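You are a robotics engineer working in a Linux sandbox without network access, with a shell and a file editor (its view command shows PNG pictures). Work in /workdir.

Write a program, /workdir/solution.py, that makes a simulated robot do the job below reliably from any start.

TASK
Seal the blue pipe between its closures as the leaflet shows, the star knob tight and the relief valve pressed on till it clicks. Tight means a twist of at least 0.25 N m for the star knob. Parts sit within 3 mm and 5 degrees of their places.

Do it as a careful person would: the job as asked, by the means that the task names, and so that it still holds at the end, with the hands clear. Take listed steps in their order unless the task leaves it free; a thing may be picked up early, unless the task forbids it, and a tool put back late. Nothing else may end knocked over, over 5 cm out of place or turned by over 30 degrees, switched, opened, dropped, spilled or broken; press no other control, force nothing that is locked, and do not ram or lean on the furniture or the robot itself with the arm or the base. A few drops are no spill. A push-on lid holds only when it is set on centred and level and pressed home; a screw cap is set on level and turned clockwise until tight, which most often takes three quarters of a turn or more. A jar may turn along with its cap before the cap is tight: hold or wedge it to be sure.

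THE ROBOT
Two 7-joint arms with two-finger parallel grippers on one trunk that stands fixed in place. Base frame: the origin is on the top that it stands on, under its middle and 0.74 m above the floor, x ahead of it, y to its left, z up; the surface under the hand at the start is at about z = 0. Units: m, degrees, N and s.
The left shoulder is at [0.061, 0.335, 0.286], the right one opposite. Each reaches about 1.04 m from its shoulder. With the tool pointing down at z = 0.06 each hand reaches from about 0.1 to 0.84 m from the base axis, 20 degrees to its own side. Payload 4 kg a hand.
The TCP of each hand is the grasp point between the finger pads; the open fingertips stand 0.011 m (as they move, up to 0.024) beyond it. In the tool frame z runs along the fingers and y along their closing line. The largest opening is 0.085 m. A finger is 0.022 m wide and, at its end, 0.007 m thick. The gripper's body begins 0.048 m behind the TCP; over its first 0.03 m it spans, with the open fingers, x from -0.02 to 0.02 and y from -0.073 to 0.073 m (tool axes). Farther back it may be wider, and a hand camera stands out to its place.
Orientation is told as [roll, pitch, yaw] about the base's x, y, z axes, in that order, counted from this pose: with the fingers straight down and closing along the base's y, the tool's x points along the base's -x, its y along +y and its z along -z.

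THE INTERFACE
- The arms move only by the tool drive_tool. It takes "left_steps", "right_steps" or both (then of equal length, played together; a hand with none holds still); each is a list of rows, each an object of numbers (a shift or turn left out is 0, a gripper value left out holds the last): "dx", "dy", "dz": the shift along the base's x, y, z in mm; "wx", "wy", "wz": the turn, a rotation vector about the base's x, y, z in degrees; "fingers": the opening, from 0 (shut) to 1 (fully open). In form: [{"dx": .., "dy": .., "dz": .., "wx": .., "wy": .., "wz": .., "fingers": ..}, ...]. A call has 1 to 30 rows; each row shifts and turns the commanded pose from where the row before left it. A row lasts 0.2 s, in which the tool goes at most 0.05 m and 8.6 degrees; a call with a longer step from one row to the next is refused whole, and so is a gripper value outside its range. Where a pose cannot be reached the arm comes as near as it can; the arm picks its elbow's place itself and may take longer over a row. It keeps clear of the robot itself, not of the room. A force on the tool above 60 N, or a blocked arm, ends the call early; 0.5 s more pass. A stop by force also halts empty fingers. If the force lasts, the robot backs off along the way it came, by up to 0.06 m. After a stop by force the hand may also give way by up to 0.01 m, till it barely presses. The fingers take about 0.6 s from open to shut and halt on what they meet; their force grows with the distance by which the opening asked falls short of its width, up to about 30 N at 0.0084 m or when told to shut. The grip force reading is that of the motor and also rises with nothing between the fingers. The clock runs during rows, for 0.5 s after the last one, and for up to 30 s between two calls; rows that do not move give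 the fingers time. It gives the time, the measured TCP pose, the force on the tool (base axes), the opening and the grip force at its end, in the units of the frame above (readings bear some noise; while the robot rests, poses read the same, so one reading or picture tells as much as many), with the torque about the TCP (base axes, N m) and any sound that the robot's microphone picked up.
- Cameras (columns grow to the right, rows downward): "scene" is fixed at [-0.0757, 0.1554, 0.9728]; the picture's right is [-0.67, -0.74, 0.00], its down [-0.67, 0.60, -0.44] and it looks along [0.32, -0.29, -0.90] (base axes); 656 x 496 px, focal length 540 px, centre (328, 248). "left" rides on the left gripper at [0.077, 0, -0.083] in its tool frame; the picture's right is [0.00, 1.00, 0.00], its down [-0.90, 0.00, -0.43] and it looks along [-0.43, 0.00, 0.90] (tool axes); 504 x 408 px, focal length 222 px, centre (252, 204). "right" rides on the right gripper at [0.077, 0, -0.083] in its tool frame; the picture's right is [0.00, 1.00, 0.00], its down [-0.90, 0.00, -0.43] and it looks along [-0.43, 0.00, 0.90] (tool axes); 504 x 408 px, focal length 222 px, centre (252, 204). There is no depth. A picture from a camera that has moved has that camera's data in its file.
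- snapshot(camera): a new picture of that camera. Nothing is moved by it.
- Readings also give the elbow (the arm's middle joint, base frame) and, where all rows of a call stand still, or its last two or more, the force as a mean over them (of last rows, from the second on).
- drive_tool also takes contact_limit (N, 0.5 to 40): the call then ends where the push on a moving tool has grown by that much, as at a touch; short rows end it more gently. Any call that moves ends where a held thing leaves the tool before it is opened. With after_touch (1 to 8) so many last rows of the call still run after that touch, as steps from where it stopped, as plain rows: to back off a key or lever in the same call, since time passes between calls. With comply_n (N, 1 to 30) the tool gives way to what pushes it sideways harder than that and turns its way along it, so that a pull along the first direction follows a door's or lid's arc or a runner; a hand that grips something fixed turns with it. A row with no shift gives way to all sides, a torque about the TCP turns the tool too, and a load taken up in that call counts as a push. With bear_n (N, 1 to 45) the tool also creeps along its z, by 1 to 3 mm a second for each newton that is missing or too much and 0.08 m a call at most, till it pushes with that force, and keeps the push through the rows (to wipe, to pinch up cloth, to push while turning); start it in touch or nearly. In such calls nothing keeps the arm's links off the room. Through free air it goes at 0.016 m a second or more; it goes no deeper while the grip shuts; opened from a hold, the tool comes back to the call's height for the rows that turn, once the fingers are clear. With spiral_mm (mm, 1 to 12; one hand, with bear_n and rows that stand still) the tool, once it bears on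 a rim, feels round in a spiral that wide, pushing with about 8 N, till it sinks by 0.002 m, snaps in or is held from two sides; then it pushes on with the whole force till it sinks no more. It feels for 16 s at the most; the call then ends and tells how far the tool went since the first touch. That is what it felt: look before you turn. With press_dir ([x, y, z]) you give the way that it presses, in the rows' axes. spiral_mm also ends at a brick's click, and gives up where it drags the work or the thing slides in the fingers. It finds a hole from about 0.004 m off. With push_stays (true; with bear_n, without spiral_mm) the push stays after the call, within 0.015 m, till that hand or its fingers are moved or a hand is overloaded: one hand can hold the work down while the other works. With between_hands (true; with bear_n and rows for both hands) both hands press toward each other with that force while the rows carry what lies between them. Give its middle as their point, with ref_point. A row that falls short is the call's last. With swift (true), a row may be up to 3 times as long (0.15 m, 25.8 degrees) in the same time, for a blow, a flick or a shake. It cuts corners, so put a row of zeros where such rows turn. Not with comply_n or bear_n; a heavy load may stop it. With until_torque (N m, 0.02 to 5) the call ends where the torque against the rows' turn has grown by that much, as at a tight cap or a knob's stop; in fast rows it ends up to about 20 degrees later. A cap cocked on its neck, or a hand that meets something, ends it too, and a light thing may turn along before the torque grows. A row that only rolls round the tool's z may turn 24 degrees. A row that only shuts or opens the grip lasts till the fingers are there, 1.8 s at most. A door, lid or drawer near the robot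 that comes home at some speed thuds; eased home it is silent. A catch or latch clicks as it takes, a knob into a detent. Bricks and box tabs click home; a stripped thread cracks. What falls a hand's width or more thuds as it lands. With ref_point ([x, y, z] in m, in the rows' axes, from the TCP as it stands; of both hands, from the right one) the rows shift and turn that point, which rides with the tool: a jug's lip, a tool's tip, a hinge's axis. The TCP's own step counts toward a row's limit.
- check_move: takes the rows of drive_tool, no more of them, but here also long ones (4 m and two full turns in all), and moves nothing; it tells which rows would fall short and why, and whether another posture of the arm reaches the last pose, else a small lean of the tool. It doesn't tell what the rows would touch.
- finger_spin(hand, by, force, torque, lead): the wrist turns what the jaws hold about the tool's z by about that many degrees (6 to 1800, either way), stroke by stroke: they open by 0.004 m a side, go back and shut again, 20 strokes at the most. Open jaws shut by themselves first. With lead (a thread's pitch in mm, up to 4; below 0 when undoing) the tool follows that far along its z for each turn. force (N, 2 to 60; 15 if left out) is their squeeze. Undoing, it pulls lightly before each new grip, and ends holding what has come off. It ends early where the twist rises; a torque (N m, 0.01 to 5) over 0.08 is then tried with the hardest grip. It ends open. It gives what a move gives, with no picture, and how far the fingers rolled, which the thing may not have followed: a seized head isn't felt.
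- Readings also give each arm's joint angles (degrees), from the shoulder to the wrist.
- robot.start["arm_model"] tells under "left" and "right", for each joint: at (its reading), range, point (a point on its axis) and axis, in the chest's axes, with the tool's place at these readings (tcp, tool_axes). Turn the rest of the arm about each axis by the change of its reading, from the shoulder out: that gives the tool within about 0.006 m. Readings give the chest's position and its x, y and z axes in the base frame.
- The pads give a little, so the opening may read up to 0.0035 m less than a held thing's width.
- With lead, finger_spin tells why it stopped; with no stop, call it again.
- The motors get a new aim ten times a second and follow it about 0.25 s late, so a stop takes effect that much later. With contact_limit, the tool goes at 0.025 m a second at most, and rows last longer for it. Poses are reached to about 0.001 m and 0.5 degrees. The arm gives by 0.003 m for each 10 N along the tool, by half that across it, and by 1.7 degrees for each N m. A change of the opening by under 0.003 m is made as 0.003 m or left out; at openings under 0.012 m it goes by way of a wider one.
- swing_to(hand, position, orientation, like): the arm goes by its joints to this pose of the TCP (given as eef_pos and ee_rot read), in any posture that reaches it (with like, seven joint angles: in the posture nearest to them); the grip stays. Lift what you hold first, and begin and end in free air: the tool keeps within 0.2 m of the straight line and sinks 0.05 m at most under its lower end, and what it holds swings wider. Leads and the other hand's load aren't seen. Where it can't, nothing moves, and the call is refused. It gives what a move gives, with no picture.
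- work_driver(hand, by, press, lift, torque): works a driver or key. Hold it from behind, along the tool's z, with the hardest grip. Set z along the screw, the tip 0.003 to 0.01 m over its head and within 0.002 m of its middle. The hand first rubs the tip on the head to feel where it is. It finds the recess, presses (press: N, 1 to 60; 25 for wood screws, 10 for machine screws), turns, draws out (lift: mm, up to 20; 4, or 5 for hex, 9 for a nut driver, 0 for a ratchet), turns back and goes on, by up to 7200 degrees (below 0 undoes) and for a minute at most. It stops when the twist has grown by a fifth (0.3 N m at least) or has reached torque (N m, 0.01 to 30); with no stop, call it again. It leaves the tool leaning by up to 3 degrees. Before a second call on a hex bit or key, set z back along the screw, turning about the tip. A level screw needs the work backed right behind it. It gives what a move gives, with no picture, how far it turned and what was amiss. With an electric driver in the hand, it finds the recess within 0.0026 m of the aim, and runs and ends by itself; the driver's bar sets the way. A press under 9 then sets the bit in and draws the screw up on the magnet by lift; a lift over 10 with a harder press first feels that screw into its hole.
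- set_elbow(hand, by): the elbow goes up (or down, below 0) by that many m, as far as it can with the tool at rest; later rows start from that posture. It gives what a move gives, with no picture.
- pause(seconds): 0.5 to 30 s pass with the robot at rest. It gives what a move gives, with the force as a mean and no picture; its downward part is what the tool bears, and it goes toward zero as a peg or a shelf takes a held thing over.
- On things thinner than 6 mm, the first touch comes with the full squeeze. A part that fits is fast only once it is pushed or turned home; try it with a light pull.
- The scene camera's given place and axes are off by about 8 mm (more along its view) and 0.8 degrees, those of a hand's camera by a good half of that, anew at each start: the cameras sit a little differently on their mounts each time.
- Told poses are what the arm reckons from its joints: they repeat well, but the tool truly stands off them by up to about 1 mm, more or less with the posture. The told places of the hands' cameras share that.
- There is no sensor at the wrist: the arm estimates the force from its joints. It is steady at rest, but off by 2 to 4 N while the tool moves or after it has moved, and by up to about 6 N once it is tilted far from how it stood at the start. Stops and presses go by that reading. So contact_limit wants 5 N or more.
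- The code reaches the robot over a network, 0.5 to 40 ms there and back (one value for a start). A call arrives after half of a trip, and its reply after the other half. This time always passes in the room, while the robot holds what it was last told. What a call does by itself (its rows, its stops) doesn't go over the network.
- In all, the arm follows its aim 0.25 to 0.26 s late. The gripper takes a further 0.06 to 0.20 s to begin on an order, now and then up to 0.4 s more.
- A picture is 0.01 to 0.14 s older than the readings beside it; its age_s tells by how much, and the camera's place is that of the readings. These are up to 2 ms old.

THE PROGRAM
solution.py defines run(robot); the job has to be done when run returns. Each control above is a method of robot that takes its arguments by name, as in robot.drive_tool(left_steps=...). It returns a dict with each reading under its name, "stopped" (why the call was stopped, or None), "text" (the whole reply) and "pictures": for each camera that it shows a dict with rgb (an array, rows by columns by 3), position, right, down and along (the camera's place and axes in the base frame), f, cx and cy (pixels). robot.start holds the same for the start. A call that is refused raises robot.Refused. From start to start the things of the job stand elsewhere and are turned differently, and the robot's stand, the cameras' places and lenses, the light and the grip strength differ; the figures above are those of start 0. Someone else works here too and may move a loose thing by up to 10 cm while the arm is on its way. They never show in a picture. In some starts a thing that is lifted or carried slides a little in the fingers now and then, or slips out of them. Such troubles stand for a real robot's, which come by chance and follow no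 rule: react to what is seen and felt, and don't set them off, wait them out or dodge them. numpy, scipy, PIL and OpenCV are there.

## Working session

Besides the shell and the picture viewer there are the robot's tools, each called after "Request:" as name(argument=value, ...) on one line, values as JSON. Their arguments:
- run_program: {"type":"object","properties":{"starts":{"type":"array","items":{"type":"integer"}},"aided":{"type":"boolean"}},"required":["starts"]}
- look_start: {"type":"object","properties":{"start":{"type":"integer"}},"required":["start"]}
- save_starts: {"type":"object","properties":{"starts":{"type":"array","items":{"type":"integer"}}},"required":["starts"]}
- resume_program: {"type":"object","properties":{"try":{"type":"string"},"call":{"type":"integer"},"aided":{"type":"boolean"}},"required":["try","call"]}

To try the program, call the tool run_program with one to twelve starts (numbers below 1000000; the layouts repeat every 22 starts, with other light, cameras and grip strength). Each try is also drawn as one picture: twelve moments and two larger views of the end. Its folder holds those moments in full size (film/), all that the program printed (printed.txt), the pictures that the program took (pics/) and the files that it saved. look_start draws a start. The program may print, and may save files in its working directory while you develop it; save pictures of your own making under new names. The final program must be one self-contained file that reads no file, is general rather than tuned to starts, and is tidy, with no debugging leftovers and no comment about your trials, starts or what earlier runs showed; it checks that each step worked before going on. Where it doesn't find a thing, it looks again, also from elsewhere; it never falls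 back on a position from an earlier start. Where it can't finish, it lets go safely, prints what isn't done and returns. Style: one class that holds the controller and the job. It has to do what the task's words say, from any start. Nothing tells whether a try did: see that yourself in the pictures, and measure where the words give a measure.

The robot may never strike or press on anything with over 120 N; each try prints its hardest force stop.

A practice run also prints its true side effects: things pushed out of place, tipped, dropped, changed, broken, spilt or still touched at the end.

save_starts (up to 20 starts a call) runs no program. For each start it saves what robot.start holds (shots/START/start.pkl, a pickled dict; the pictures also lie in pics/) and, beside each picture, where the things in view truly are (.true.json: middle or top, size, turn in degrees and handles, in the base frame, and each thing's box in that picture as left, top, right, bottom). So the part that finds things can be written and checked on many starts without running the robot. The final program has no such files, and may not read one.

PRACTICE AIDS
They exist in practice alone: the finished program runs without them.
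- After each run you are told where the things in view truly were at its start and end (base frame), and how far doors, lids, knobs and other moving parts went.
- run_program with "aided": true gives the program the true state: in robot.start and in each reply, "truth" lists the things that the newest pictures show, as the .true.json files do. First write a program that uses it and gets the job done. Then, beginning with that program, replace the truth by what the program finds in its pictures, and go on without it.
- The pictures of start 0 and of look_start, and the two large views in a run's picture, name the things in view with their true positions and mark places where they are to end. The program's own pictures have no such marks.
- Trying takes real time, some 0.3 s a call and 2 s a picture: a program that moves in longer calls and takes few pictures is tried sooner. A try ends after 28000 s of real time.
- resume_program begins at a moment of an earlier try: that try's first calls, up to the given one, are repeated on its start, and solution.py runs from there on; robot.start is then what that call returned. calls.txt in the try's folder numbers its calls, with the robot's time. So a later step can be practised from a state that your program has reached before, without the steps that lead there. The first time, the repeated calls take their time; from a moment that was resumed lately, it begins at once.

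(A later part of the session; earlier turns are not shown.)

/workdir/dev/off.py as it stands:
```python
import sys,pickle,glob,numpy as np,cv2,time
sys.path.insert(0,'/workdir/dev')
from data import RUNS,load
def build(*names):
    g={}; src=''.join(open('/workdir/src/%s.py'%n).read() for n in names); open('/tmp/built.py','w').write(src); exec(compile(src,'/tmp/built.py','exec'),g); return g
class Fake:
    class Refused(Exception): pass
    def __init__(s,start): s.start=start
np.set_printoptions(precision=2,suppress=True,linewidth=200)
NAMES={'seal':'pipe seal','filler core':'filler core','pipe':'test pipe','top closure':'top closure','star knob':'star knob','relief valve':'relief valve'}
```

```bash
cd /workdir; cat src/d_move.py
```

```text
    # Clearance

    def fixtures(self):
        """What rises above the loose things. Until the leaflet is found, only the arms' first room counts as free."""
        if not self.leaflet:
            return [lambda points: -self.first_room(points), lambda points: points[..., 2] - 0.23]
        leaflet, inward = wedge(self.leaflet, LEAFLET_FACES), (self.wall.turn @ turned([-4, 4]))[:, :, 1]
        return [lambda points: leaflet(points) - self.leaflet.error,
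                lambda points: ((self.wall.centre - points) @ inward.T).min(-1) - 0.01]

    def surroundings(self, thing=None):
        """What the hand may meet low over the bench, apart from the thing that it goes for, and with which balls."""
        obstacles = [(lambda points: points[..., 2], WITHOUT_PADS)]
        for other in self.loose:
            if other is not thing:
                kind = other.kind
                length = kind.length + 0.05 * (kind is PEG)
                obstacles.append((drum(other.centre, other.turn[:, 2], kind.radius + other.error, length), WITH_PADS))
        if self.wall:
            obstacles.append((wedge(self.wall, SHELVED_FACES), WITHOUT_PADS))
        if self.plate:
            balls, beside = WITH_PADS if thing else WITHOUT_PADS, thing and not on_plate(self.plate, thing.centre)
            obstacles.append((wedge(self.plate, PLATE_FACES), WITH_PADS if beside else WITHOUT_PADS))
            obstacles += [(drum(self.on_post(post, 0), UP, post.radius, 2 * post.top), balls) for post in (ROD, NIPPLE)]
            obstacles += [(drum(self.place(step).centre, UP, step.kind.radius, step.kind.length), balls)
                          for step in self.seated]
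        return obstacles

    def gaps(self, hand, joints, width, obstacles, both_arms=True):
        """For each row of joint angles, the least gap to each obstacle, each fixture and each part of the robot.

        Without both arms, the other one counts only as far as it cannot make way.
        """
        centres, radii = self.balls(hand, joints, width)
        gaps = [distance(centres[:, which]) - radii[which] for distance, which in obstacles]
        gaps += [distance(centres) - radii for distance in self.fixtures()]
        gaps += [from_segment(centres, start, end) - radii - radius - 0.007 for start, end, radius in TRUNK]
        gaps += [from_segment(centres[:, 9:], arm.shoulder * FLAT, arm.shoulder) - radii[9:] - 0.059
                 for arm in self.arms.values()]
        gaps.append(from_segment(centres[:, 13:], self.arms[hand].shoulder, centres[:, :1]) - radii[13:] - 0.055)
        other = self.body_of(OTHER[hand]) if both_arms else (self.arms[OTHER[hand]].shoulder + [0.06 * UP], 0.06)
        gaps.append(self.apart(centres, radii, *other) - 0.025)
        return np.stack([gap.min(1) for gap in gaps], 1)

    def body_of(self, hand):
        centres, radii = self.balls(hand, self.joints(hand)[None], self.width(hand))
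        return centres[0], radii

    @staticmethod
    def apart(centres, radii, others, sizes):
        squares = (centres ** 2).sum(-1)[..., None] + (others ** 2).sum(-1) - 2 * centres @ others.T
        return (np.sqrt(np.maximum(squares, 0)) - sizes).min(-1) - radii

    def airway(self, hand, joints):
        """The gaps for an arm that has to stay above everything loose."""
        clutter = (lambda points: points[..., 2] - CLUTTER, slice(7, None))
        return self.gaps(hand, joints, self.width(hand), [clutter])

    # Moving

    def call(self, control, **arguments):
        """Runs a control and tells whether it was stopped. A part that has left the hand is a setback."""
        self.state = getattr(self.robot, control)(**arguments)
        self.clicked |= any(sound in self.state["text"] for sound in ("snap", "click"))
        held = self.held
        if held and (self.width(held.hand) < held.width - 0.008 or self.grip_force(held.hand) < 0.25 * held.force):
            self.held, self.search_around = None, self.position(held.hand)
            self.fallen.append(held.kind)
            raise Setback("the %s slipped out of the hand" % held.kind.name)
        return bool(self.state["stopped"])

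    def drive(self, hand, position, rotation=None, stride=0.03, **options):
        """Moves the tool on a straight line, and tells whether it was stopped."""
        shift, turn = position - self.position(hand), np.zeros(3)
        if rotation is not None:
            turn = Rotation.from_matrix(rotation @ self.rotation(hand).T).as_rotvec(degrees=True)
        count = min(30, int(max(np.linalg.norm(shift) / stride, np.linalg.norm(turn) / 6)) + 1)
        row = dict(zip(("dx", "dy", "dz", "wx", "wy", "wz"), (np.append(1000 * shift, turn) / count).tolist()))
        return self.call("drive_tool", **{hand + "_steps": [row] * count}, **options)

    def settle(self, hand, position, rotation):
        """Corrects the tool's pose until it is within a millimetre."""
        for _ in range(3):
            twist = Rotation.from_matrix(rotation @ self.rotation(hand).T).magnitude()
            if np.linalg.norm(position - self.position(hand)) + 0.05 * twist < 0.001:
                return
            if self.drive(hand, position, rotation):
                raise Setback(self.state["stopped"])
        if np.linalg.norm(position - self.position(hand)) > 0.003:
            raise Setback("the %s hand does not get to its place" % hand)

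    def grip(self, hand, width):
        self.call("drive_tool", **{hand + "_steps": [{"fingers": min(width / FULL_OPENING, 1.0)}]})

    def check_way(self, hand, position, width, obstacles):
        """Makes sure that the arm can shift the tool straight to this place."""
        path, room = self.track(self.arms[hand], self.joints(hand)[None], position - self.position(hand))
        if room[0] < 0.01 or self.gaps(hand, path[0, 1:], width, obstacles).min() < 0:
            raise Setback("something is in the way of the %s hand" % hand)

    def rise(self, hand):
        """Lifts the hand and its load straight up until they are above everything loose."""
        centres, radii = self.body_of(hand)
        lack = CRUISE - (centres[14:, 2] - radii[14:]).min()
        if lack > 0.004:
            self.drive(hand, self.position(hand) + lack * UP, stride=0.02)

    def route(self, hand, goal):
        """Joint angles to go through on the way to the goal, from two random trees that grow toward each other.

        A gap may be as narrow as at one of the ends; a gap to the room has to widen on the way from there.
        """
        arm, start = self.arms[hand], self.joints(hand)
        ends = np.array([start, goal])
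        at_ends = self.airway(hand, ends)
        growth = 0.04 * (np.arange(at_ends.shape[1]) <= len(self.fixtures()))

        def free_share(one, other):
            shares = np.linspace(0, 1, int(np.abs(other - one) @ LEVERS / 0.02) + 2)
            joints = one + shares[:, None] * (other - one)
            away = np.abs(joints[:, None] - ends) @ LEVERS
            needed = np.minimum(0.025, (at_ends - 0.004 + growth * away[..., None]).min(1))
            blocked = np.any(self.airway(hand, joints) < needed, 1)
            return shares[max(blocked.argmax() - 2, 0)] if blocked.any() else 1.0

        def grow(tree, target):
            parent = min(tree, key=lambda path: np.abs(path[-1] - target) @ LEVERS)
            share = free_share(parent[-1], target)
            if share > 0:
                tree.append(parent + [parent[-1] + share * (target - parent[-1])])
            return share

        if free_share(start, goal) == 1:
            return [start, goal]
        trees = [[start]], [[goal]]
        for attempt in range(400):
            spread = np.array([0.7, 0.4, 0.5, 0.5, 0.5, 0.5, 0.8]) * min(0.4 + attempt / 60, 1.6)
            target = start + self.random.random() * (goal - start) + spread * self.random.normal(size=7)
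            target = np.clip(target, arm.low + 0.1, arm.high - 0.1)
            target[3] = max(target[3], 0.5)
            if grow(trees[attempt % 2], target) and grow(trees[1 - attempt % 2], trees[attempt % 2][-1][-1]) == 1:
                break
        else:
            raise NoWay("there is no free way for the %s arm" % hand)
        path = trees[0][-1] + trees[1][-1][-2::-1]
        for _ in range(30):
            i, j = sorted(self.random.choice(len(path) - 1, 2, replace=False))
            cut = [path[k] + self.random.random() * (path[k + 1] - path[k]) for k in (i, j)]
            if free_share(*cut) == 1:
                path = path[:i + 1] + cut + path[j + 1:]
        kept = [0]
        while kept[-1] < len(path) - 1:
            kept.append(next(k for k in range(len(path) - 1, kept[-1], -1)
                             if k == kept[-1] + 1 or free_share(path[kept[-1]], path[k]) == 1))
        return [path[k] for k in kept]

    def swing(self, hand, start, goal):
        """Goes from one posture to the next, in pieces short enough for the arm to accept."""
        tcp, tool = self.forward(self.arms[hand], np.linspace(start, goal, 9))[:2]
        span, sag = np.abs(goal - start).max(), tcp[[0, -1], 2].min() - tcp[:, 2].min()
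        if span < 1.6 and sag < 0.02 and from_segment(tcp, tcp[0], tcp[-1]).max() < 0.08:
            angles = Rotation.from_matrix(tool[-1] @ FINGERS_DOWN).as_euler("xyz", degrees=True)
            try:
                if self.call("swing_to", hand=hand, position=tcp[-1].tolist(), orientation=angles.tolist(),
                             like=np.degrees(goal).tolist()):
                    raise Setback(self.state["stopped"])
                return
            except self.robot.Refused as refusal:
                if span < 0.3:
                    raise NoWay(str(refusal)) from refusal
        self.swing(hand, start, (start + goal) / 2)
        self.swing(hand, (start + goal) / 2, goal)

    def travel(self, hand, goal):
        self.rise(hand)
        path = self.route(hand, goal)
        for start, end in zip(path, path[1:]):
            self.swing(hand, start, end)

    def make_way(self, hand, centres, radii):
        """Takes an arm away from these balls, if it is near them."""
        def gap(joints):
            return self.apart(*self.balls(hand, joints, self.width(hand)), centres, radii).min(1)

        now = self.joints(hand)
        if gap(now[None])[0] > 0.08:
            return
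        grid = np.meshgrid(np.arange(-150, 151, 15), [-15, 0, 20], [25, 45, 70, 95])
        turn, lean, bend = (np.radians(angles).ravel() for angles in grid)
        joints = np.stack([turn, lean, 0 * turn, bend, 0 * turn, np.minimum(np.pi - lean - bend, 1.7),
                           np.full(len(turn), np.clip(now[6], -2.8, 2.8))], 1)
        gaps = self.airway(hand, joints)
        joints = joints[(gaps[:, :-1].min(1) > 0.025) & (gaps[:, -1] > min(self.airway(hand, now[None])[0, -1], 0.025))]
        if len(joints):
            self.travel(hand, joints[(np.abs(joints - now) @ LEVERS - 20 * np.minimum(gap(joints), 0.14)).argmin()])

    def clear_way(self, hand, joints, width, sight=()):
        """Takes the other arm away from these postures and from points that the camera has to see through."""
        centres, radii = self.balls(hand, joints, width)
        self.make_way(OTHER[hand], np.vstack([*centres, *sight]), np.append(np.tile(radii, len(joints)),
                                                                            np.zeros(len(sight))))

    # Searching

    def look_at(self, target, distance):
        """Looks at a spot with whichever hand gets there most easily, from a place not used before."""
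        yaws, tilts = np.meshgrid(np.arange(0, 360, 20) + 20 * self.random.random(), (-15, 0, 15, 30, 45))
        rotations, options = pointing(yaws.ravel(), tilts.ravel()), []
        for hand, mount in self.mounts.items():
            eyes = target - distance * rotations @ mount.axes[2]
            joints, index = self.postures(self.arms[hand], eyes - rotations @ mount.origin, rotations)
            if len(joints):
                eyes, gaps = eyes[index], self.airway(hand, joints)
                centres, radii = self.balls(hand, joints, self.width(hand))
                hidden = (from_segment(centres[:, :14], eyes[:, None], target) - radii[:14]).min(1) < 0.03
                costs = np.abs(joints - self.joints(hand)) @ LEVERS + (gaps[:, -1] < 0.02) + 2 * hidden
                costs += 3 * bool(self.held and self.held.hand == hand) + 4 * (1 - unit(eyes - target)[:, 2])
                for earlier in self.viewpoints[-6:]:
                    costs += 2 * np.exp(-((eyes - earlier) ** 2).sum(1) / (0.3 * distance) ** 2)
                options += [Bag(cost=costs[i], hand=hand, joints=joints[i], eye=eyes[i])
                            for i in np.flatnonzero(gaps[:, :-1].min(1) > 0.025)]
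        for best in sorted(options, key=lambda option: option.cost)[:12:6]:
            with suppress(NoWay):
                self.viewpoints.append(best.eye)
                self.clear_way(best.hand, best.joints[None], self.width(best.hand), np.linspace(best.eye, target, 6))
                self.travel(best.hand, best.joints)
                return self.look(best.hand)
        return self.look("scene")

    def survey(self, kinds):
        """Looks about until the leaflet, the plate and the parts of these kinds have all been seen from near."""
        spots = block(np.arange(-800, 801, 50), np.arange(-900, 901, 50), 0)
        unseen = np.exp(-((spots - self.search_around * FLAT) ** 2).sum(1) / 0.35 ** 2) + 0.01
        for attempt in range(18):
            things = [self.leaflet, self.plate]
            for kind in kinds:
                things += (self.believed(kind) + [None] * kind.count)[:self.missing(kind)]
            vague = [thing for thing in things if thing and thing.error > (0.02 if thing is self.leaflet else 0.004)]
            if vague and attempt < 14:
                aim = vague[attempt % len(vague)]
                self.look_at(aim.centre, 0.5 if aim is self.leaflet else 0.4)
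                self.loose = [thing for thing in self.loose if thing is not aim]
                if self.plate is aim and attempt > 2:
                    self.plate = None
            elif all(things):
                return
            else:
                likely = unseen * [self.on_bench(spot) for spot in spots]
                near = np.linalg.norm(spots[:, None] - spots, axis=2) < 0.17
                target = spots[(near @ likely).argmax()]
                view = self.look_at(target, 0.45)
                away = np.linalg.norm(spots - target, axis=1)
                unseen *= np.where(visible(view, spots) & (away < 0.3), 0.1, np.where(away < 0.17, 0.5, 1))
                self.look("scene")
```

```bash
cd /workdir; sed -n 1,260p src/e_job.py
```

```text
    # Planning grips

    def on_post(self, post, height):
        return self.plate.centre + self.plate.turn @ (post.x, 0, height)

    def place(self, step):
        """Where the step's part belongs."""
        return Bag(centre=self.on_post(step.post, step.foot + step.kind.length / 2), turn=step.turn)

    def approaches(self, hand, positions, rotations, height, width, obstacles):
        """The ways for a hand to come straight down by this height to one of the poses, with what each costs.

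        After failures, chance has a say in the costs, so that another way is tried.
        """
        arm = self.arms[hand]
        joints, index = self.postures(arm, positions, rotations)
        if not len(joints):
            return []
        paths, room = self.track(arm, joints, height * UP)
        gaps = self.gaps(hand, paths.reshape(-1, 7), width, obstacles, False).reshape(*paths.shape[:2], -1).min(1)
        costs = np.exp(-gaps.clip(0) / 0.012).sum(1) + 2 * np.exp(-room / 0.15)
        costs += 0.5 * self.failures * self.random.random(len(costs))
        return [Bag(cost=costs[i], path=paths[i], rotation=rotations[index[i]])
                for i in np.flatnonzero((room > 0.05) & (gaps.min(1) > 0.003))]

    def deliveries(self, step, hold, goal, obstacles):
        """The ways to bring a part, so held, down to the goal."""
        rotation, yaws = righted(hold, goal, FINGERS_DOWN), np.arange(0, 360, 15)
        if lies(goal.turn):
            yaws = [heading(goal.turn[:, 2]) - heading(rotation @ hold.turn[:, 2])]
        rotations, height = turned(yaws) @ rotation, CRUISE + step.kind.length / 2 - goal.centre[2]
        return self.approaches(hold.hand, goal.centre - rotations @ hold.centre, rotations, height,
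                               step.width + 0.012, obstacles)

    def plan(self, step, thing, goal, slants):
        """The best way to take the thing so that the same hand can bring it to the goal (if any), or None.

        A camera that looks right along the part cannot tell its height, so such holds cost more.
        """
        top, best = thing.turn @ step.turn[2], None
        sides = [1] if not step.kind.alike else [-1, 1] if lies(thing.turn) else [np.sign(top[2])]
        at_thing, at_goal = self.surroundings(thing), self.surroundings()
        for hand, slant, side in product(HANDS, slants, sides):
            rotations = stances(thing, side * top, slant)
            if not len(rotations):
                continue
            hold = hold_for(step, hand, slant, lies(thing.turn))
            off_axis = np.linalg.norm(np.cross(self.mounts[hand].origin - hold.centre, hold.turn[:, 2]))
            picks = self.approaches(hand, thing.centre - rotations @ hold.centre, rotations, CRUISE,
                                    step.width + 0.018, at_thing)
            for pick, drop in product(picks, self.deliveries(step, hold, goal, at_goal) if picks and goal else picks):
                way = np.abs(pick.path[-1] - self.joints(hand)) + np.abs(pick.path[-1] - drop.path[-1])
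                tilt = max(angle_between(end.rotation[:, 2], -UP) for end in (pick, drop))
                cost = pick.cost + drop.cost + tilt / 45 + 0.2 * way @ LEVERS + 2 * np.exp(-(off_axis / 0.02) ** 2)
                if not best or cost < best.cost:
                    best = Bag(cost=cost, thing=thing, top=side * top, hold=hold, pick=pick, drop=drop)
        return best

    # Taking a part

    def take(self, step, plan):
        """Comes down on the part in stages, measuring it anew at each, and lifts it."""
        hand, thing, rotation, top = plan.hold.hand, plan.thing, plan.pick.rotation, plan.top
        opening = step.width + 0.018
        self.clear_way(hand, np.vstack([plan.pick.path[[0, -1]], plan.drop.path[[0, -1]]]), FULL_OPENING)
        self.grip(hand, FULL_OPENING)
        self.travel(hand, plan.pick.path[-1])
        for height in (0.14, 0.06, 0.0, 0.0):
            view = self.look(hand)
            thing = self.follow(thing)
            if lies(thing.turn):
                axis = thing.turn[:, 2] * np.sign(thing.turn[:, 2] @ top)
                rotation, top = turned(heading(axis) - heading(top)) @ rotation, axis
            elif step.kind is KNOB and height > 0.1:
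                rotation = turned((heading(thing.turn[:, 0]) - heading(rotation[:, 1]) + 18) % 36 - 18) @ rotation
            position = thing.centre - rotation @ plan.hold.centre
            self.check_way(hand, position, opening, self.surroundings(thing))
            if height < 0.1 and self.width(hand) > opening + 0.004:
                self.grip(hand, opening)
            if height == 0 and thing.view is not view:
                raise Setback("the %s is not to be seen" % step.kind.name)
            if self.position(hand)[2] > position[2] + height + 0.01:
                if self.drive(hand, position + height * UP, rotation, **({} if height else {"contact_limit": 12})):
                    raise Setback(self.state["stopped"])
        self.settle(hand, position, rotation)
        self.close_on(step, plan.hold, thing.centre)
        self.loose.remove(thing)
        self.rise(hand)
        self.look(hand)

    def close_on(self, step, hold, centre):
        """Shuts the hand on the part whose middle is at this place."""
        hand = hold.hand
        self.grip(hand, step.squeeze)
        if not -0.009 < self.width(hand) - step.width < 0.004:
            self.grip(hand, step.width + 0.018)
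            raise Setback("the grip on the %s failed" % step.kind.name)
        self.hold, self.clicked = hold, False
        self.held = Bag(centre=(centre - self.position(hand)) @ self.rotation(hand) * (1, 0, 1), turn=hold.turn,
                        hand=hand, kind=step.kind, step=step, width=self.width(hand), force=self.grip_force(hand),
                        setbacks=0)

    def follow(self, thing):
        """The newest sighting of a thing that is expected to rest as before."""
        for other in self.loose:
            if same_rest(other, thing) and np.linalg.norm(other.centre - thing.centre) < 0.025:
                return other
        self.search_around = thing.centre
        raise Setback("the %s is not where it was" % thing.kind.name)

    def notice_held(self, view):
        """Measures how the part has slid down or swivelled between the pads. Only a clear change is believed."""
        held, kind = self.held, self.held.kind
        tcp, tool = self.position(held.hand), self.rotation(held.hand)
        narrowed = min((self.width(held.hand) + 0.0003) / held.step.width, 1) if kind is SEAL else 1
        squeezed = held.turn.T @ np.diag([1, narrowed, 1]) @ held.turn
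        pivot = UP * np.clip((0.015 * UP - held.centre) @ held.turn[:, 2], -kind.length / 2, kind.length / 2)
        bodies = [body(shape.colour, *(piece @ squeezed - pivot for piece in shape.pieces), kind=shape.kind)
                  for shape in kind.bodies]
        start, frame, tries = tcp + tool @ (held.centre + held.turn @ pivot), turned(heading(tool[:, 1]) - 90), []
        wariness = 2 if kind is VALVE else 1  # Its shiny foot fades from the picture at grazing angles.
        for slip, spin in product(SLIPS, kind.spins):
            found = fit(view, bodies, start - slip.drop * UP, tool @ turned(0, slip.swivel) @ held.turn @ turned(spin),
                        [*slip.spread, 0.3 * (kind is KNOB)], frame, slip.reaches)
            found.credit = found.quality - wariness * slip.doubt - 30 * max(found.centre[2] - start[2], 0)
            tries.append(found)
        found = max(tries, key=lambda found: found.credit)
        centre, turn = (found.centre - found.turn @ pivot - tcp) @ tool, tool.T @ found.turn
        view.held, view.tries, view.hold = found, tries, Bag(centre=centre, turn=turn, old=Bag(**vars(held)))
        swung = max(kind.length / 2, kind.radius) * (turn - held.turn)[:, 2]
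        moved = np.linalg.norm(centre - held.centre + [swung, -swung], axis=1).max()
        if found.credit > 0.35 and moved > wariness * 0.002:
            held.centre, held.turn = centre, turn
        cover(view, [tcp + tool @ held.centre + 1.1 * kind.corners @ (tool @ held.turn).T], 0)

    # Putting a part in its place

    def carry(self, step, goal):
        """Brings the held part above the goal."""
        hand = self.held.hand
        ways = self.deliveries(step, self.held, goal, self.surroundings())
        if not ways:
            raise Setback("the %s hand cannot put the %s down there" % (hand, step.kind.name))
        for way in ways:
            way.cost += 0.2 * np.abs(way.path[-1] - self.joints(hand)) @ LEVERS
            way.cost += self.airway(hand, way.path[[0, -1]])[:, -1].min() < 0.055
        way = min(ways, key=lambda way: way.cost)
        self.clear_way(hand, way.path[[0, -1]], FULL_OPENING)
        self.travel(hand, way.path[-1])

    def pose_for(self, step, height, aside=0):
        """The tool's pose that holds the part upright around its post, with its foot at this height."""
        hold = self.held or self.hold
        rotation = righted(hold, step, self.rotation(hold.hand))
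        return self.on_post(step.post, height + step.kind.length / 2) + aside - rotation @ hold.centre, rotation

    def foot_height(self):
        held = self.held
        return (self.position(held.hand) + self.rotation(held.hand) @ held.centre)[2] - held.kind.length / 2

    def guided(self, step):
        """Whether the held part is a snug one that is already on its post."""
        return not step.play and self.foot_height() < step.post.top

    def align(self, step, aside=0):
        """Centres the held part on its post by a new picture, unless the post already guides it."""
        hand = self.held.hand
        self.look(hand)
        position, rotation = self.pose_for(step, self.foot_height(), aside)
        if np.linalg.norm(position - self.position(hand)) > 0.03 or self.plate.error > 0.008:
            raise Setback("the base plate is not where it was")
        if not self.guided(step):
            self.settle(hand, position, rotation)

    def lower(self, step, height, force, aside=0):
        """Lowers the held part until its foot is at this height, and tells whether it met something first."""
        hand = self.held.hand
        position, rotation = self.pose_for(step, height, aside)
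        if self.guided(step):
            position, rotation = self.position(hand) + (height - self.foot_height()) * UP, None
        return self.drive(hand, position, rotation, stride=0.005, contact_limit=force)

    def insert(self, step):
        """Lowers the held part over its post until it rests, feeling around where it catches."""
        hand, entry = self.held.hand, max(step.post.top + 0.008, step.rest + 0.02)
        self.align(step)
        self.check_way(hand, self.pose_for(step, step.foot)[0], step.width + 0.012, self.surroundings())
        if self.foot_height() > entry:
            self.lower(step, entry, 8)
        for aside in [0, *0.0017 * AROUND]:
            self.align(step, aside)
            if self.foot_height() > step.rest + 0.04:
                if not self.lower(step, step.rest + 0.025, 8, aside):
                    self.align(step, aside)
            if self.foot_height() < step.rest + 0.04:
                self.lower(step, step.rest - 0.012, step.force, aside)
            if self.foot_height() < step.rest + 0.004:
                return
            self.drive(hand, self.position(hand) + 0.012 * UP, stride=0.005)
        raise Setback("the %s does not go into its place" % step.name)

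    def release(self, step):
        self.held = None
        self.grip(self.hold.hand, step.width + 0.012)

    def inspect(self, step, play=0.0):
        """Where a picture shows the part on its post. A part that is not there is a setback."""
        view, place = self.look(self.hold.hand), self.place(step)
        lean = 0.02 + 0.5 * play / step.kind.length
        spread = [0.0007 + play / 3] * 2 + [0.005, lean, lean, 0.3 * (step.kind is KNOB)]
        tries = [fit(view, step.kind.bodies, place.centre + lift * UP + aside, place.turn @ turned(spin), spread)
                 for lift, aside, spin in product((0, 0.008, 0.016), 0.7 * play * AROUND[:7 if play else 1],
                                                  step.kind.spins)]
        found = max(tries, key=lambda found: found.quality - 3 * np.linalg.norm(found.centre - place.centre))
        found.foot = found.centre[2] - step.kind.length / 2
        view.seat = found
        if found.quality < 0.3:
            self.seated.remove(step)
            self.fallen.append(step.kind)
            raise Setback("the %s is not on its post" % step.name)
        return found

    def reach_for(self, step):
        """Brings the open hand down around a part that sits on its post, and tells where its middle is."""
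        hand, opening, rotation = self.hold.hand, step.width + 0.018, self.pose_for(step, step.rest)[1]
        self.grip(hand, opening)
        for height in (0.03, 0.0):
            centre = self.inspect(step, step.play).centre
            position = centre - rotation @ self.hold.centre + height * UP
            self.check_way(hand, position, opening, self.surroundings())
            if self.drive(hand, position, rotation, stride=0.005, contact_limit=8):
                raise Setback("the hand does not get to the %s" % step.name)
        self.settle(hand, position, rotation)
        return centre

    def take_back(self, step):
        """Grips a part again that does not sit right on its post, and lifts it a little."""
        self.close_on(step, self.hold, self.reach_for(step))
        self.seated.remove(step)
        self.drive(self.hold.hand, self.position(self.hold.hand) + 0.015 * UP, stride=0.005)

    def seat(self, step):
        """Puts the held part on its post and sees whether it rests there, even if it slipped on the way down."""
        for _ in range(4):
            astray = False
            try:
                self.insert(step)
            except Setback as setback:
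                if self.held:
                    raise
                print("Setback:", setback)
                astray = step.play > 0
            self.release(step)
            self.seated.append(step)
            if not astray and self.inspect(step).foot < step.rest + 0.0045:
                return
            self.take_back(step)
        raise Setback("the %s does not sit right" % step.name)
```

```bash
cd /workdir; sed -n 260,510p src/e_job.py; cat dev/z_debug.py dev/z_drop.py
```

```text
    def tighten(self, step):
        """Turns the knob down until the twist has risen twice running. One that binds too early is taken off again."""
        hand, rises = self.hold.hand, 0
        position, rotation = self.pose_for(step, step.rest)
        if np.linalg.norm(position - self.position(hand)) > 0.0025 or angle_between(self.rotation(hand)[:, 2], -UP) > 2:
            self.reach_for(step)
        for _ in range(8):
            self.call("finger_spin", hand=hand, by=720, lead=1.25, torque=TIGHTENING_TORQUE)
            rises = rises + 1 if "twist" in (self.state["stopped"] or "") else 0
            if rises == 2:
                break
        if self.inspect(step).foot > step.foot + 0.004:
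            self.call("finger_spin", hand=hand, by=-1800, lead=-1.25)
            self.take_back(step)
            raise Setback("the star knob does not run down its thread")
        if rises < 2:
            raise Setback("the star knob does not get tight")

    def press_on(self, step):
        """Presses on the valve's cap with the shut fingers until it has clicked and is firmly down.

        The arm gives sideways under the load, which would cock the valve, so each small step steers back.
        """
        hand, rotation = self.hold.hand, self.rotation(self.hold.hand)
        tip = np.array([PAD_HALF_WIDTH * np.clip(-rotation[2, 0] / 0.1, -1, 1), 0, fingertip(0)])
        cap = self.on_post(step.post, step.foot + step.kind.length)
        home = cap - rotation @ tip
        self.drive(hand, self.position(hand) * FLAT + (home[2] + 0.035) * UP)
        self.grip(hand, 0)
        self.check_way(hand, home, 0, self.surroundings())
        self.settle(hand, home + 0.012 * UP, rotation)
        unloaded, shifts = self.upward_force(hand), []
        for _ in range(25):
            lack = cap - self.position(hand) - self.rotation(hand) @ tip
            if self.upward_force(hand) - unloaded > (20 if self.clicked else 38) or lack[2] > 0.004:
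                break
            shifts.append(lack * FLAT - 0.002 * UP)
            self.drive(hand, self.position(hand) + shifts[-1])
        self.drive(hand, self.position(hand) - sum(shifts), stride=0.01)
        self.settle(hand, home + 0.035 * UP, rotation)
        self.grip(hand, FULL_OPENING)
        self.inspect(step)
        if not self.clicked or abs(lack[2]) > 0.004:
            raise Setback("the relief valve does not go home")

    # Putting a part aside

    def free_spots(self):
        """Spots between the arms' feet and the leaflet that have room around them, those near the plate first."""
        front = self.leaflet.centre + block((-210, 210), 0, 0) @ self.leaflet.turn.T
        corners = np.vstack([front] + [arm.shoulder * FLAT for arm in self.arms.values()])
        spots = self.random.dirichlet([0.6] * 4, 300) @ corners
        distances = [distance for distance, _ in self.surroundings()[1:]] + self.fixtures()
        room = np.min([distance(spots) for distance in distances], 0)
        costs = np.linalg.norm(spots - self.plate.centre, axis=1) - 2 * np.minimum(room, 0.1)
        chosen = []
        for spot in spots[np.argsort(costs)][room[np.argsort(costs)] > 0.06]:
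            if all(np.linalg.norm(spot - other) > 0.07 for other in chosen):
                chosen.append(spot)
        return chosen

    def put_down(self, step, goal):
        """Stands or lays the held part on the bench."""
        hand = self.held.hand
        self.carry(step, goal)
        self.look(hand)
        rotation = righted(self.held, goal, self.rotation(hand))
        position = goal.centre - rotation @ self.held.centre
        self.check_way(hand, position, step.width + 0.012, self.surroundings())
        self.settle(hand, position + 0.025 * UP, rotation)
        self.drive(hand, position - 0.001 * UP, rotation, stride=0.005, contact_limit=6)
        self.release(step)
        self.loose.append(Bag(kind=step.kind, centre=goal.centre, turn=goal.turn, error=0.003, credit=0.5, lead=0.15))
        self.look(hand)
        self.rise(hand)

    def relay(self, step, things):
        """Moves a part that no hand can take straight to its place to a spot and a heading from which one can."""
        for spot, thing in product(self.free_spots()[:12], things):
            lying, options = lies(thing.turn) and step.kind.slender, []
            for turn in turned(np.arange(0, 360, 30), 90) if lying else [step.turn]:
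                goal = on_spot(step.kind, spot, turn)
                onward = self.plan(step, goal, self.place(step), step.slants)
                plan = onward and self.plan(step, thing, goal, LYING_SLANTS if lying else SLANTS)
                options += [(plan.cost + 2 * onward.cost, plan, goal)] if plan else []
            if options:
                _, plan, goal = min(options, key=lambda option: option[0])
                self.take(step, plan)
                self.put_down(step, goal)
                return
        raise Setback("no hand can take the %s" % step.name)

    def put_aside(self):
        """Gets rid of the held part without dropping it."""
        step, hand = self.held.step, self.held.hand
        turns = [step.turn, *turned(np.arange(0, 360, 60), 90)][:7 if step.kind.slender else 1]
        for turn, spot in product(turns, self.free_spots()):
            goal = on_spot(step.kind, spot, turn)
            if self.deliveries(step, self.held, goal, self.surroundings()):
                self.put_down(step, goal)
                return
        self.drive(hand, self.position(hand) - self.foot_height() * UP, contact_limit=6)
        self.release(step)
        self.rise(hand)

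    # Turning a part over

    def meet(self, offset, facing):
        """Brings the hand with the part over a free spot, and the other hand a little way in front of it.

        The offset and the facing tell the first hand's pose in the other one's tool frame once both have the part.
        """
        giver, taker, count = self.held.hand, OTHER[self.held.hand], 12000
        spots = self.random.choice(self.free_spots(), count) + self.random.uniform(0.28, 0.5, (count, 1)) * UP
        rotations = Rotation.random(count, self.random).as_matrix()
        giving, index = self.postures(self.arms[giver], spots + rotations @ offset, rotations @ facing)
        free = self.airway(giver, giving)[:, :-1].min(1) > 0.025
        taking, pair = self.postures(self.arms[taker], spots[index[free]], rotations[index[free]])
        giving, index = giving[free][pair], index[free][pair]
        paths, room = self.track(self.arms[taker], taking, -STANDOFF * rotations[index, :, 2])
        taking, ways = paths[:, -1], []
        costs = (np.abs(giving - self.joints(giver)) + np.abs(taking - self.joints(taker))) @ LEVERS
        for i in np.flatnonzero((self.airway(taker, taking)[:, :-1].min(1) > 0.025) & (room > 0.1)):
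            centres, radii = self.balls(giver, giving[[i]], self.width(giver))
            if self.apart(*self.balls(taker, taking[[i]], self.width(taker)), centres[0], radii).min() > 0.025:
                ways.append(i)
        for i in sorted(ways, key=lambda i: costs[i] + 5 * spots[index[i], 2] - 2 * room[i])[:20:5]:
            with suppress(NoWay):
                self.clear_way(giver, np.linspace(self.joints(giver), giving[i], 4), FULL_OPENING)
                self.travel(giver, giving[i])
                self.travel(taker, taking[i])
                return
        raise Setback("the hands have no room to meet")

    def hand_over(self, step):
        """Passes the held part to the other hand, which takes it from the opposite side and crosswise."""
        held, giver, taker = self.held, self.held.hand, OTHER[self.held.hand]
        hold = hold_for(step, taker, 0)
        facing = hold.turn @ turned(-heading(held.turn[1])) @ held.turn.T
        offset = hold.centre + 0.001 * UP - facing @ held.centre
        self.grip(taker, step.width + 0.018)
        self.meet(offset, facing)
        rotation = self.rotation(giver) @ facing.T
        position = self.position(giver) - rotation @ offset
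        try:
            self.settle(taker, position - 0.03 * rotation[:, 2], rotation)
            if self.drive(taker, position, rotation, stride=0.005, contact_limit=8):
                raise Setback(self.state["stopped"])
            self.settle(taker, position, rotation)
            self.close_on(step, hold, position + rotation @ (offset + facing @ held.centre))
            self.grip(giver, held.step.width + 0.018)
        finally:
            self.drive(taker, position - STANDOFF * rotation[:, 2], rotation, stride=0.01)

    def turn_over(self, step, things):
        """Takes a part that rests upside down and stands it on the bench the right way up."""
        plans = [self.plan(inverted(step), thing, None, SLANTS) for thing in things]
        if not any(plans):
            raise Setback("no hand can take the %s" % step.name)
        self.take(inverted(step), min(filter(None, plans), key=lambda plan: plan.cost))
        self.hand_over(step)
        self.put_aside()

    # The job

    def fetch(self, step):
        """Finds the step's part and takes it, by way of another spot if need be."""
        self.survey([step.kind])
        things = self.believed(step.kind)
        if not (things and self.plate and self.leaflet):
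            raise Setback("the %s, the base plate or the leaflet is not to be found" % step.name)
        handy = [thing for thing in things if step.kind.alike or thing.turn[2] @ step.turn[2] > -0.5]
        plans = [self.plan(step, thing, self.place(step), step.slants) for thing in handy]
        if any(plans):
            self.take(step, min(filter(None, plans), key=lambda plan: plan.cost))
        elif handy:
            self.relay(step, handy)
        else:
            self.turn_over(step, things)

    def assemble(self, step):
        """Does whatever is left to do of a step."""
        for _ in range(3):
            if not self.held and step not in self.seated:
                self.fetch(step)
        if self.held:
            self.survey([])
            if not self.plate:
                raise Setback("the base plate is not to be found")
            self.carry(step, self.place(step))
            self.seat(step)
        if step not in self.seated:
            raise Setback("no hand can take the %s to its place" % step.name)
        if step.kind is KNOB:
            self.tighten(step)
        if step.kind is VALVE:
            self.press_on(step)
        self.rise(self.hold.hand)

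    def recover(self, giving_up=False):
        """Frees the empty hands and lifts both. A part that has twice given trouble is put down to be taken anew."""
        for hand in HANDS:
            if self.width(hand) < 0.055 and not (self.held and self.held.hand == hand):
                self.grip(hand, 0.058)
            self.rise(hand)
        self.look("scene")
        if self.held:
            self.held.setbacks += 1
            if giving_up or self.held.setbacks > 1:
                self.put_aside()

    def attempt(self, action, *arguments):
        """Tells whether the action got through."""
        try:
            action(*arguments)
        except (Setback, self.robot.Refused) as setback:
            print("Setback:", setback)
            return False
        return True

    def run(self):
        for camera in ("scene", *HANDS):
            self.look(camera, self.robot.start["pictures"][camera])
        for hand in HANDS:
            self.attempt(self.rise, hand)
        self.attempt(self.survey, [step.kind for step in STEPS])
        left = list(STEPS)
        while left and self.failures < 8:
            if self.attempt(self.assemble, left[0]):
                left, self.failures = left[1:], 0
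            else:
                self.failures += 1
                self.attempt(self.recover)
        if left:
            self.attempt(self.recover, True)
            print("Not done:", ", ".join(step.name for step in left))
        else:
            self.attempt(self.make_way, self.hold.hand, self.on_post(ROD, ROD.top)[None], 0.05)
            print("The pipe is sealed, the star knob is tight and the relief valve is on.")


def run(robot):
    PipeTestJob(robot).run()


# ---- debug
import time as _time
np.set_printoptions(precision=1, suppress=True, linewidth=200)
_NAMES={'seal':'pipe seal','filler core':'filler core','pipe':'test pipe','top closure':'top closure','star knob':'star knob','relief valve':'relief valve'}
import pickle as _pickle
_LOG=[]
def _wrap(name, after=None, before=None):
    old=getattr(PipeTestJob,name)
    def new(s,*a,**k):
        if before: before(s,*a,**k)
        try: r=old(s,*a,**k)
        except Setback:
            if name=='call': after(s,None,*a,**k)
            raise
        if after: after(s,r,*a,**k)
        return r
    setattr(PipeTestJob,name,new)
def _call(s,r,control,**k):
    st=s.state; hand=k.get('hand') or ('left' if 'left_steps' in k else 'right')
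    snd=[l for l in st['text'].split('\n') if not any(l.startswith(x) for x in('left_','right_','chest','time_s','left joints','right joints'))]
    rows=k.get(hand+'_steps'); what=control if not rows else 'drive %dx%s %s'%(len(rows),{a:round(b,2) for a,b in rows[0].items() if abs(b)>.005 or a=='fingers'},{a:b for a,b in k.items() if 'steps' not in a} or '')
    dev=' dev%.0f'%np.abs(np.array(k['like'])-st[hand+'_joint angles']).max() if 'like' in k else ''
    print('   %6.1f %s %s%s ->'%(st['time_s'],hand[0],what,dev),1000*s.position(hand),st[hand+'_ee_rot'],'F',st[hand+'_contact_force'],'w',round(1000*s.width(hand),1),st[hand+'_grip_force'],snd or '')
_wrap('call',_call)
_n=[0]; _V=[0]
def _err(c,name):
    T=[x for x in _LOG[-1]['truth'] or [] if x['name']==name]
    if not T: return ''
    x=min(T,key=lambda x:np.linalg.norm(c-x['centre'])); return ' e%s'%(1000*(c-x['centre']))+(' T%d'%x['tilt'] if x.get('tilt',0)%180 else '')
def _look(s,camera,picture=None):
    truth=s.robot.start.get('truth')
    if picture is None:
        r=s.robot.snapshot(camera=camera); picture=r['pictures'][camera]; truth=r.get('truth'); _n[0]+=1
    import copy
    _LOG.append(dict(cam=camera,n=_n[0],state={k:v for k,v in s.state.items() if k not in('pictures','truth','arm_model')},pic={k:v for k,v in picture.items() if k!='rgb'},truth=truth,
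        held=s.held and dict(kind=s.held.kind.name,hand=s.held.hand,centre=s.held.centre,turn=s.held.turn,tc=s.held.centre,tt=s.held.turn),seated=len(s.seated),plate=s.plate and (s.plate.centre,s.plate.turn)))
    t=_time.process_time(); v=_old_look(s,camera,picture); out=[]
    if camera in HANDS: _LOG[-1]['mount']=(s.mounts[camera].origin,s.mounts[camera].axes)
    err=_err
    if v.plate: out.append('plate q%.2f s%.2f u%.1f %s yaw%.1f%s'%(v.plate.quality,v.plate.shown,1000*v.plate.error,1000*v.plate.centre[:2],heading(v.plate.turn[:,0]),err(v.plate.centre+.0935*UP,'bottom closure')))
    else: out.append('noplate %s'%[(round(float(g.quality),2),round(g.shown,2)) for g in v.guesses])
    if s.held and s.held.hand==camera:
        h=s.held; out.append('HELD q%s s%.2f d%s r%s%s'%([round(float(x),2) for x in np.reshape([x.quality for x in v.tries],(7,-1)).max(1)],v.held.shown,1000*(v.hold.centre-v.hold.old.centre),np.degrees(np.cross(v.hold.old.turn[:,2],v.hold.turn[:,2])),err(s.position(camera)+s.rotation(camera)@v.hold.centre,_NAMES[h.kind.name]))+(' ADOPT' if h.centre is v.hold.centre else '')+' now'+err(s.position(camera)+s.rotation(camera)@h.centre,_NAMES[h.kind.name]))
    print('   LOOK %d %s %.1fs'%(_n[0],camera,_time.process_time()-t),' | '.join(out))
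    if not s.held: print('        ',' | '.join('%s%s%s p%d q%.2f l%.2f u%.1f%s'%('*' if getattr(x,'view',0) is v else '',x.kind.name.split()[-1],(1000*x.centre[:2]).round(),angle_between(x.turn[:,2],UP),x.credit,x.lead,1000*x.error,err(x.centre,_NAMES.get(x.kind.name)) if getattr(x,'view',0) is v else '') for x in s.loose))
    _V[0]=v
    return v
_old_look=PipeTestJob.look; PipeTestJob.look=_look
def _plan(s,r,step,thing,goal,*a):
    if not hasattr(thing,'error') or not r and goal and goal.turn is not step.turn: return
    print('  PLAN',step.name,1000*thing.centre,'none' if not r else '%s cost %.2f pick %.2f drop %.2f tilt %.0f slant %.0f'%(r.hold.hand,r.cost,r.pick.cost,r.drop.cost,angle_between(r.pick.rotation[:,2],-UP),angle_between(r.drop.rotation[:,2],-UP)),r and np.degrees(r.pick.path[0]))
_wrap('plan',_plan)
_wrap('assemble',before=lambda s,step:print('STEP',step.name,s.state['time_s']))
_wrap('lower',lambda s,r,step,*a:print('      foot %.1f (rest %.1f)'%(1000*s.foot_height(),1000*step.rest)))
_wrap('settle',lambda s,r,hand,*a:print('      joints',np.degrees(s.joints(hand))))
_wrap('inspect',lambda s,r,step,*a:print('      SEAT %s foot %.1f (rest %.1f, home %.1f) q%.2f s%.2f'%(step.name,1000*r.foot,1000*step.rest,1000*step.foot,r.quality,r.shown),1000*(r.centre-s.place(step).centre)[:2],'tilt %.0f'%angle_between(r.turn[:,2],step.turn[:,2]),_err(r.centre,_NAMES[step.kind.name])))
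_run=run
def run(robot):
    try: _run(robot)
    finally: _pickle.dump(dict(log=_LOG,start={k:v for k,v in robot.start.items() if k!='pictures'}),open('log.pkl','wb'))

# ---- test: let go of parts in mid-air
_DROP={}
_SEED=1; _P=.4
def _init(s,r,robot):
    g=np.random.default_rng([_SEED,int(abs(s.position('left')).sum()*1e4)])
    for st in STEPS:
        if g.random()<_P: _DROP[st.name]=(g.choice(['lift','lift','way','post']),g.random(3))
    print('DROPS',_DROP)
_wrap('__init__',_init)
def _letgo(s,mode):
    h=s.held
    if h and _DROP.get(h.step.name,[0])[0]==mode:
        r=_DROP.pop(h.step.name)[1]
        if mode=='post': s.drive(h.hand,s.position(h.hand)+0.05*(r-.5)*FLAT-0.03*r[2]*UP)
        print('LETGO',h.step.name,mode,1000*s.foot_height())
        s.call('drive_tool',**{h.hand+'_steps':[{'fingers':(h.width+0.006)/0.085},{},{},{}]})
_old_rise=PipeTestJob.rise
def _rise(s,hand):
    h=s.held
    if h and h.hand==hand and _DROP.get(h.step.name,[0])[0]=='lift':
        s.drive(hand,s.position(hand)+(0.05+0.15*_DROP[h.step.name][1][0])*UP); _letgo(s,'lift')
    _old_rise(s,hand)
PipeTestJob.rise=_rise
_old_swing=PipeTestJob.swing
def _swing(s,hand,a,b):
    h=s.held
    if h and h.hand==hand and _DROP.get(h.step.name,[0])[0]=='way':
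        _old_swing(s,hand,a,(a+b)/2); _letgo(s,'way')
    _old_swing(s,hand,a,b)
PipeTestJob.swing=_swing
_wrap('carry',lambda s,r,*a:_letgo(s,'post'))
def _truth(s,r,*a):
    print('  TRUTH',[(x['name'],x['centre'],x.get('tilt')) for x in _LOG[-1]['truth'] or [] if s.fallen and x['name']==_NAMES[s.fallen[-1].name]])
_wrap('recover',_truth)
```

```bash
cd /workdir; cat dev/replay.py dev/p1.py dev/crop.py dev/ed.py dev/show.sh; ls runs/026*; grep -h "Setback\|STEP\|LETGO\|PLAN\|TRUTH" runs/026_start23/printed.txt | head -50
```

```text
from off import *
def replay(run,upto=None,g=None):
    L=pickle.load(open(run+'/log.pkl','rb')); fs=sorted(glob.glob(run+'/pics/*.png'))
    fs=[run+'/pics/000_%s.png'%c for c in('scene','left','right')]+[f for f in fs if '/000_' not in f]
    assert len(fs)==len(L['log']),(len(fs),len(L['log']))
    job=g['PipeTestJob'](Fake(L['start'])); Bag=g['Bag']
    for e,f in zip(L['log'],fs):
        e['file']=f; e['pic']['rgb']=cv2.imread(f)[...,::-1].copy(); job.state=e['state']; job.seated=g['STEPS'][:e['seated']]
        h=e['held']
        job.held=h and Bag(hand=h['hand'],centre=h['centre'],turn=h['turn'],step=g['STEPS'][e['seated']],kind=g['STEPS'][e['seated']].kind,width=job.width(h['hand']))
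        if h: job.loose=[t for t in job.loose if not(t.kind is job.held.kind and np.linalg.norm((t.centre-job.position(h['hand']))[:2])<.04)]
        v=job.look(e['cam'],e['pic'])
        yield job,e,v
        if e['n']==upto: return
from off import *
globals().update(build('a_head','b_robot','c_see','d_move','e_job'))
for run in RUNS[int(sys.argv[1])::2]:
    L=load(run); job=PipeTestJob(Fake(L['start']))
    for e in L['log']:
        job.state=e['state']; job.look(e['cam'],e['pic'])
    out=[]; t=time.time()
    # meeting feasibility
    for st in (0,4):
      for hand in HANDS:
        step=STEPS[st]; inv=inverted(step); h=hold_for(inv,hand,15*st/4); job.held=Bag(kind=step.kind,step=inv,**vars(h))
        hold=hold_for(step,OTHER[hand],0); facing = hold.turn @ turned(-heading(h.turn[1])) @ h.turn.T
        offset = hold.centre + 0.001 * UP - facing @ h.centre
        try: a,b=job.meeting(offset,facing); tcp,tool=job.forward(job.arms[hand],a[None])[:2]; out.append('z%.2f t%.0f'%(tcp[0,2],angle_between(tool[0,:,2],-UP)))
        except Setback: out.append('NOMEET')
    job.held=None
    out=[' '.join(out)+' %.1fs'%(time.time()-t)]
    for step in STEPS[:7*(len(sys.argv)>2)]:
        plans=[job.plan(step,x,job.place(step),step.slants) for x in job.believed(step.kind) if step.kind.alike or x.turn[2]@step.turn[2]>-.5] if job.plate else []
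        r=min(filter(None,plans),key=lambda p:p.cost,default=None)
        out.append('NONE%d'%len(plans) if not r else '%s %.1f %d/%d'%(r.hold.hand[0],r.cost,round(angle_between(r.pick.rotation[:,2],-UP))*np.sign(r.pick.rotation[2,0]),round(angle_between(r.drop.rotation[:,2],-UP))*np.sign(r.drop.rotation[2,0])))
        if r: job.loose=[x for x in job.loose if x is not r.thing]
        job.seated.append(step)
    print(L['n'],' | '.join(out),'%.1fs'%(time.time()-t),flush=True)
import sys,glob,pickle,cv2,numpy as np
# crop.py run name:look,look ...   crops around the true place of a thing
run=glob.glob('/workdir/runs/*'+sys.argv[1])[-1]
L=pickle.load(open(run+'/log.pkl','rb'))['log']
f=[x for x in sorted(glob.glob(run+'/pics/*.png')) if '/000_' not in x]
rows=[]
for a in sys.argv[2:]:
    name,l=a.split(':'); row=[]
    for n in map(int,l.split(',')):
        e=[x for x in L if x['n']==n][-1]; im=cv2.imread(f[n-1]); p=e['pic']
        T=[x for x in e['truth'] or [] if name in x['name']]
        if not T: row.append(np.zeros((240,240,3),np.uint8)); continue
        d=np.array(T[0]['centre'])-p['position']; z=d@p['along']; u=d@p['right']/z*p['f']+p['cx']; v=d@p['down']/z*p['f']+p['cy']; r=0.045/z*p['f']
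        M=np.array([[120/r,0,120-u*120/r],[0,120/r,120-v*120/r]]); c=cv2.warpAffine(im,M,(240,240),flags=cv2.INTER_CUBIC)
        c=(255*(c/255.)**0.6).astype(np.uint8); cv2.putText(c,'%d T%s'%(n,T[0].get('tilt')),(3,14),0,.5,(0,0,255)); row.append(c)
    rows.append(np.hstack(row+[np.zeros((240,240,3),np.uint8)]*(6-len(row))))
cv2.imwrite('/workdir/pics/t.png',np.vstack(rows))
import glob
def sub(a,b):
    fs=[f for f in glob.glob('/workdir/src/*.py') if a in open(f).read()]
    assert len(fs)==1,(a,fs)
    s=open(fs[0]).read(); assert s.count(a)==1,(a,s.count(a)); open(fs[0],'w').write(s.replace(a,b))
def between(a,b,new):
    fs=[f for f in glob.glob('/workdir/src/*.py') if a in open(f).read()]
    assert len(fs)==1,(a,fs)
    s=open(fs[0]).read(); i=s.index(a); j=s.index(b,i); open(fs[0],'w').write(s[:i]+new+s[j:])
#!/bin/bash
# show.sh run from-time to-time [width]
r=$(ls -d /workdir/runs/*${1}* | tail -1); echo $r
grep -v '^         [* ]*[a-z]\|joints \[' $r/printed.txt | sed "s/'//g; s/stopped in row \([0-9]*\) ([a-z ]*): the force on the tool changed by as much as was asked; the commanded pose now lies on the row.*got/TOUCH \1/; s/  */ /g" | awk -v a="${2:-0}" -v b="${3:-1e9}" '$1+0>0{t=$1+0} t>=a&&t<=b' | cut -c1-${4:-230}
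runs/026_start23:
calls.txt
film
film.png
log.pkl
pics
printed.txt
solution.py

runs/026_start24:
calls.txt
film
film.png
log.pkl
pics
printed.txt
solution.py

runs/026_start26:
calls.txt
film
film.png
log.pkl
pics
printed.txt
solution.py

runs/026_start28:
calls.txt
film
film.png
log.pkl
pics
printed.txt
solution.py

runs/026_start29:
calls.txt
film
film.png
log.pkl
pics
printed.txt
solution.py

runs/026_start30:
calls.txt
film
film.png
log.pkl
pics
printed.txt
solution.py
STEP lower seal 4.8
  PLAN lower seal [165.2 234.4   8. ] right cost 2.12 pick 0.51 drop 0.48 tilt 38 slant 38 [ 41.1  56.7 -30.5  96.9 -29.8  24.5 -75.5]
STEP filler core 59.5
  PLAN filler core [266.3 328.9  65. ] left cost 1.50 pick 0.30 drop 0.52 tilt 15 slant 15 [ -0.   15.7   0.1 130.1   0.   49.2   0.1]
STEP pipe 110.0
  PLAN pipe [187.7 314.2  60. ] right cost 1.62 pick 0.33 drop 0.25 tilt 30 slant 30 [ 65.3  49.   -0.   73.6 -36.4  52.2 -88.9]
LETGO pipe lift 118.79963265666926
Setback: the pipe slipped out of the hand
  TRUTH [('test pipe', [0.186, 0.313, 0.06], 0)]
STEP pipe 136.8
  PLAN pipe [186.4 313.3  60. ] right cost 1.88 pick 0.25 drop 0.23 tilt 45 slant 45 [ 45.8  61.3 -28.8  64.1 -23.4  59.6 -78.3]
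Setback: the pipe slipped out of the hand
  TRUTH [('test pipe', [0.104, 0.262, 0.02], 90)]
STEP pipe 176.8
  PLAN pipe [102.6 263.   20. ] none None
Setback: no hand can take the pipe
  TRUTH [('test pipe', [0.104, 0.262, 0.02], 90)]
STEP pipe 180.1
  PLAN pipe [102.6 263.   20. ] none None
Setback: no hand can take the pipe
  TRUTH [('test pipe', [0.104, 0.262, 0.02], 90)]
STEP pipe 180.1
  PLAN pipe [102.6 263.   20. ] none None
Setback: no hand can take the pipe
  TRUTH [('test pipe', [0.104, 0.262, 0.02], 90)]
STEP pipe 180.1
  PLAN pipe [102.6 263.   20. ] none None
Setback: no hand can take the pipe
  TRUTH [('test pipe', [0.104, 0.262, 0.02], 90)]
STEP pipe 180.1
  PLAN pipe [102.6 263.   20. ] none None
Setback: no hand can take the pipe
  TRUTH [('test pipe', [0.104, 0.262, 0.02], 90)]
STEP pipe 180.1
  PLAN pipe [102.6 263.   20. ] none None
Setback: no hand can take the pipe
  TRUTH [('test pipe', [0.104, 0.262, 0.02], 90)]
  TRUTH [('test pipe', [0.104, 0.262, 0.02], 90)]
```

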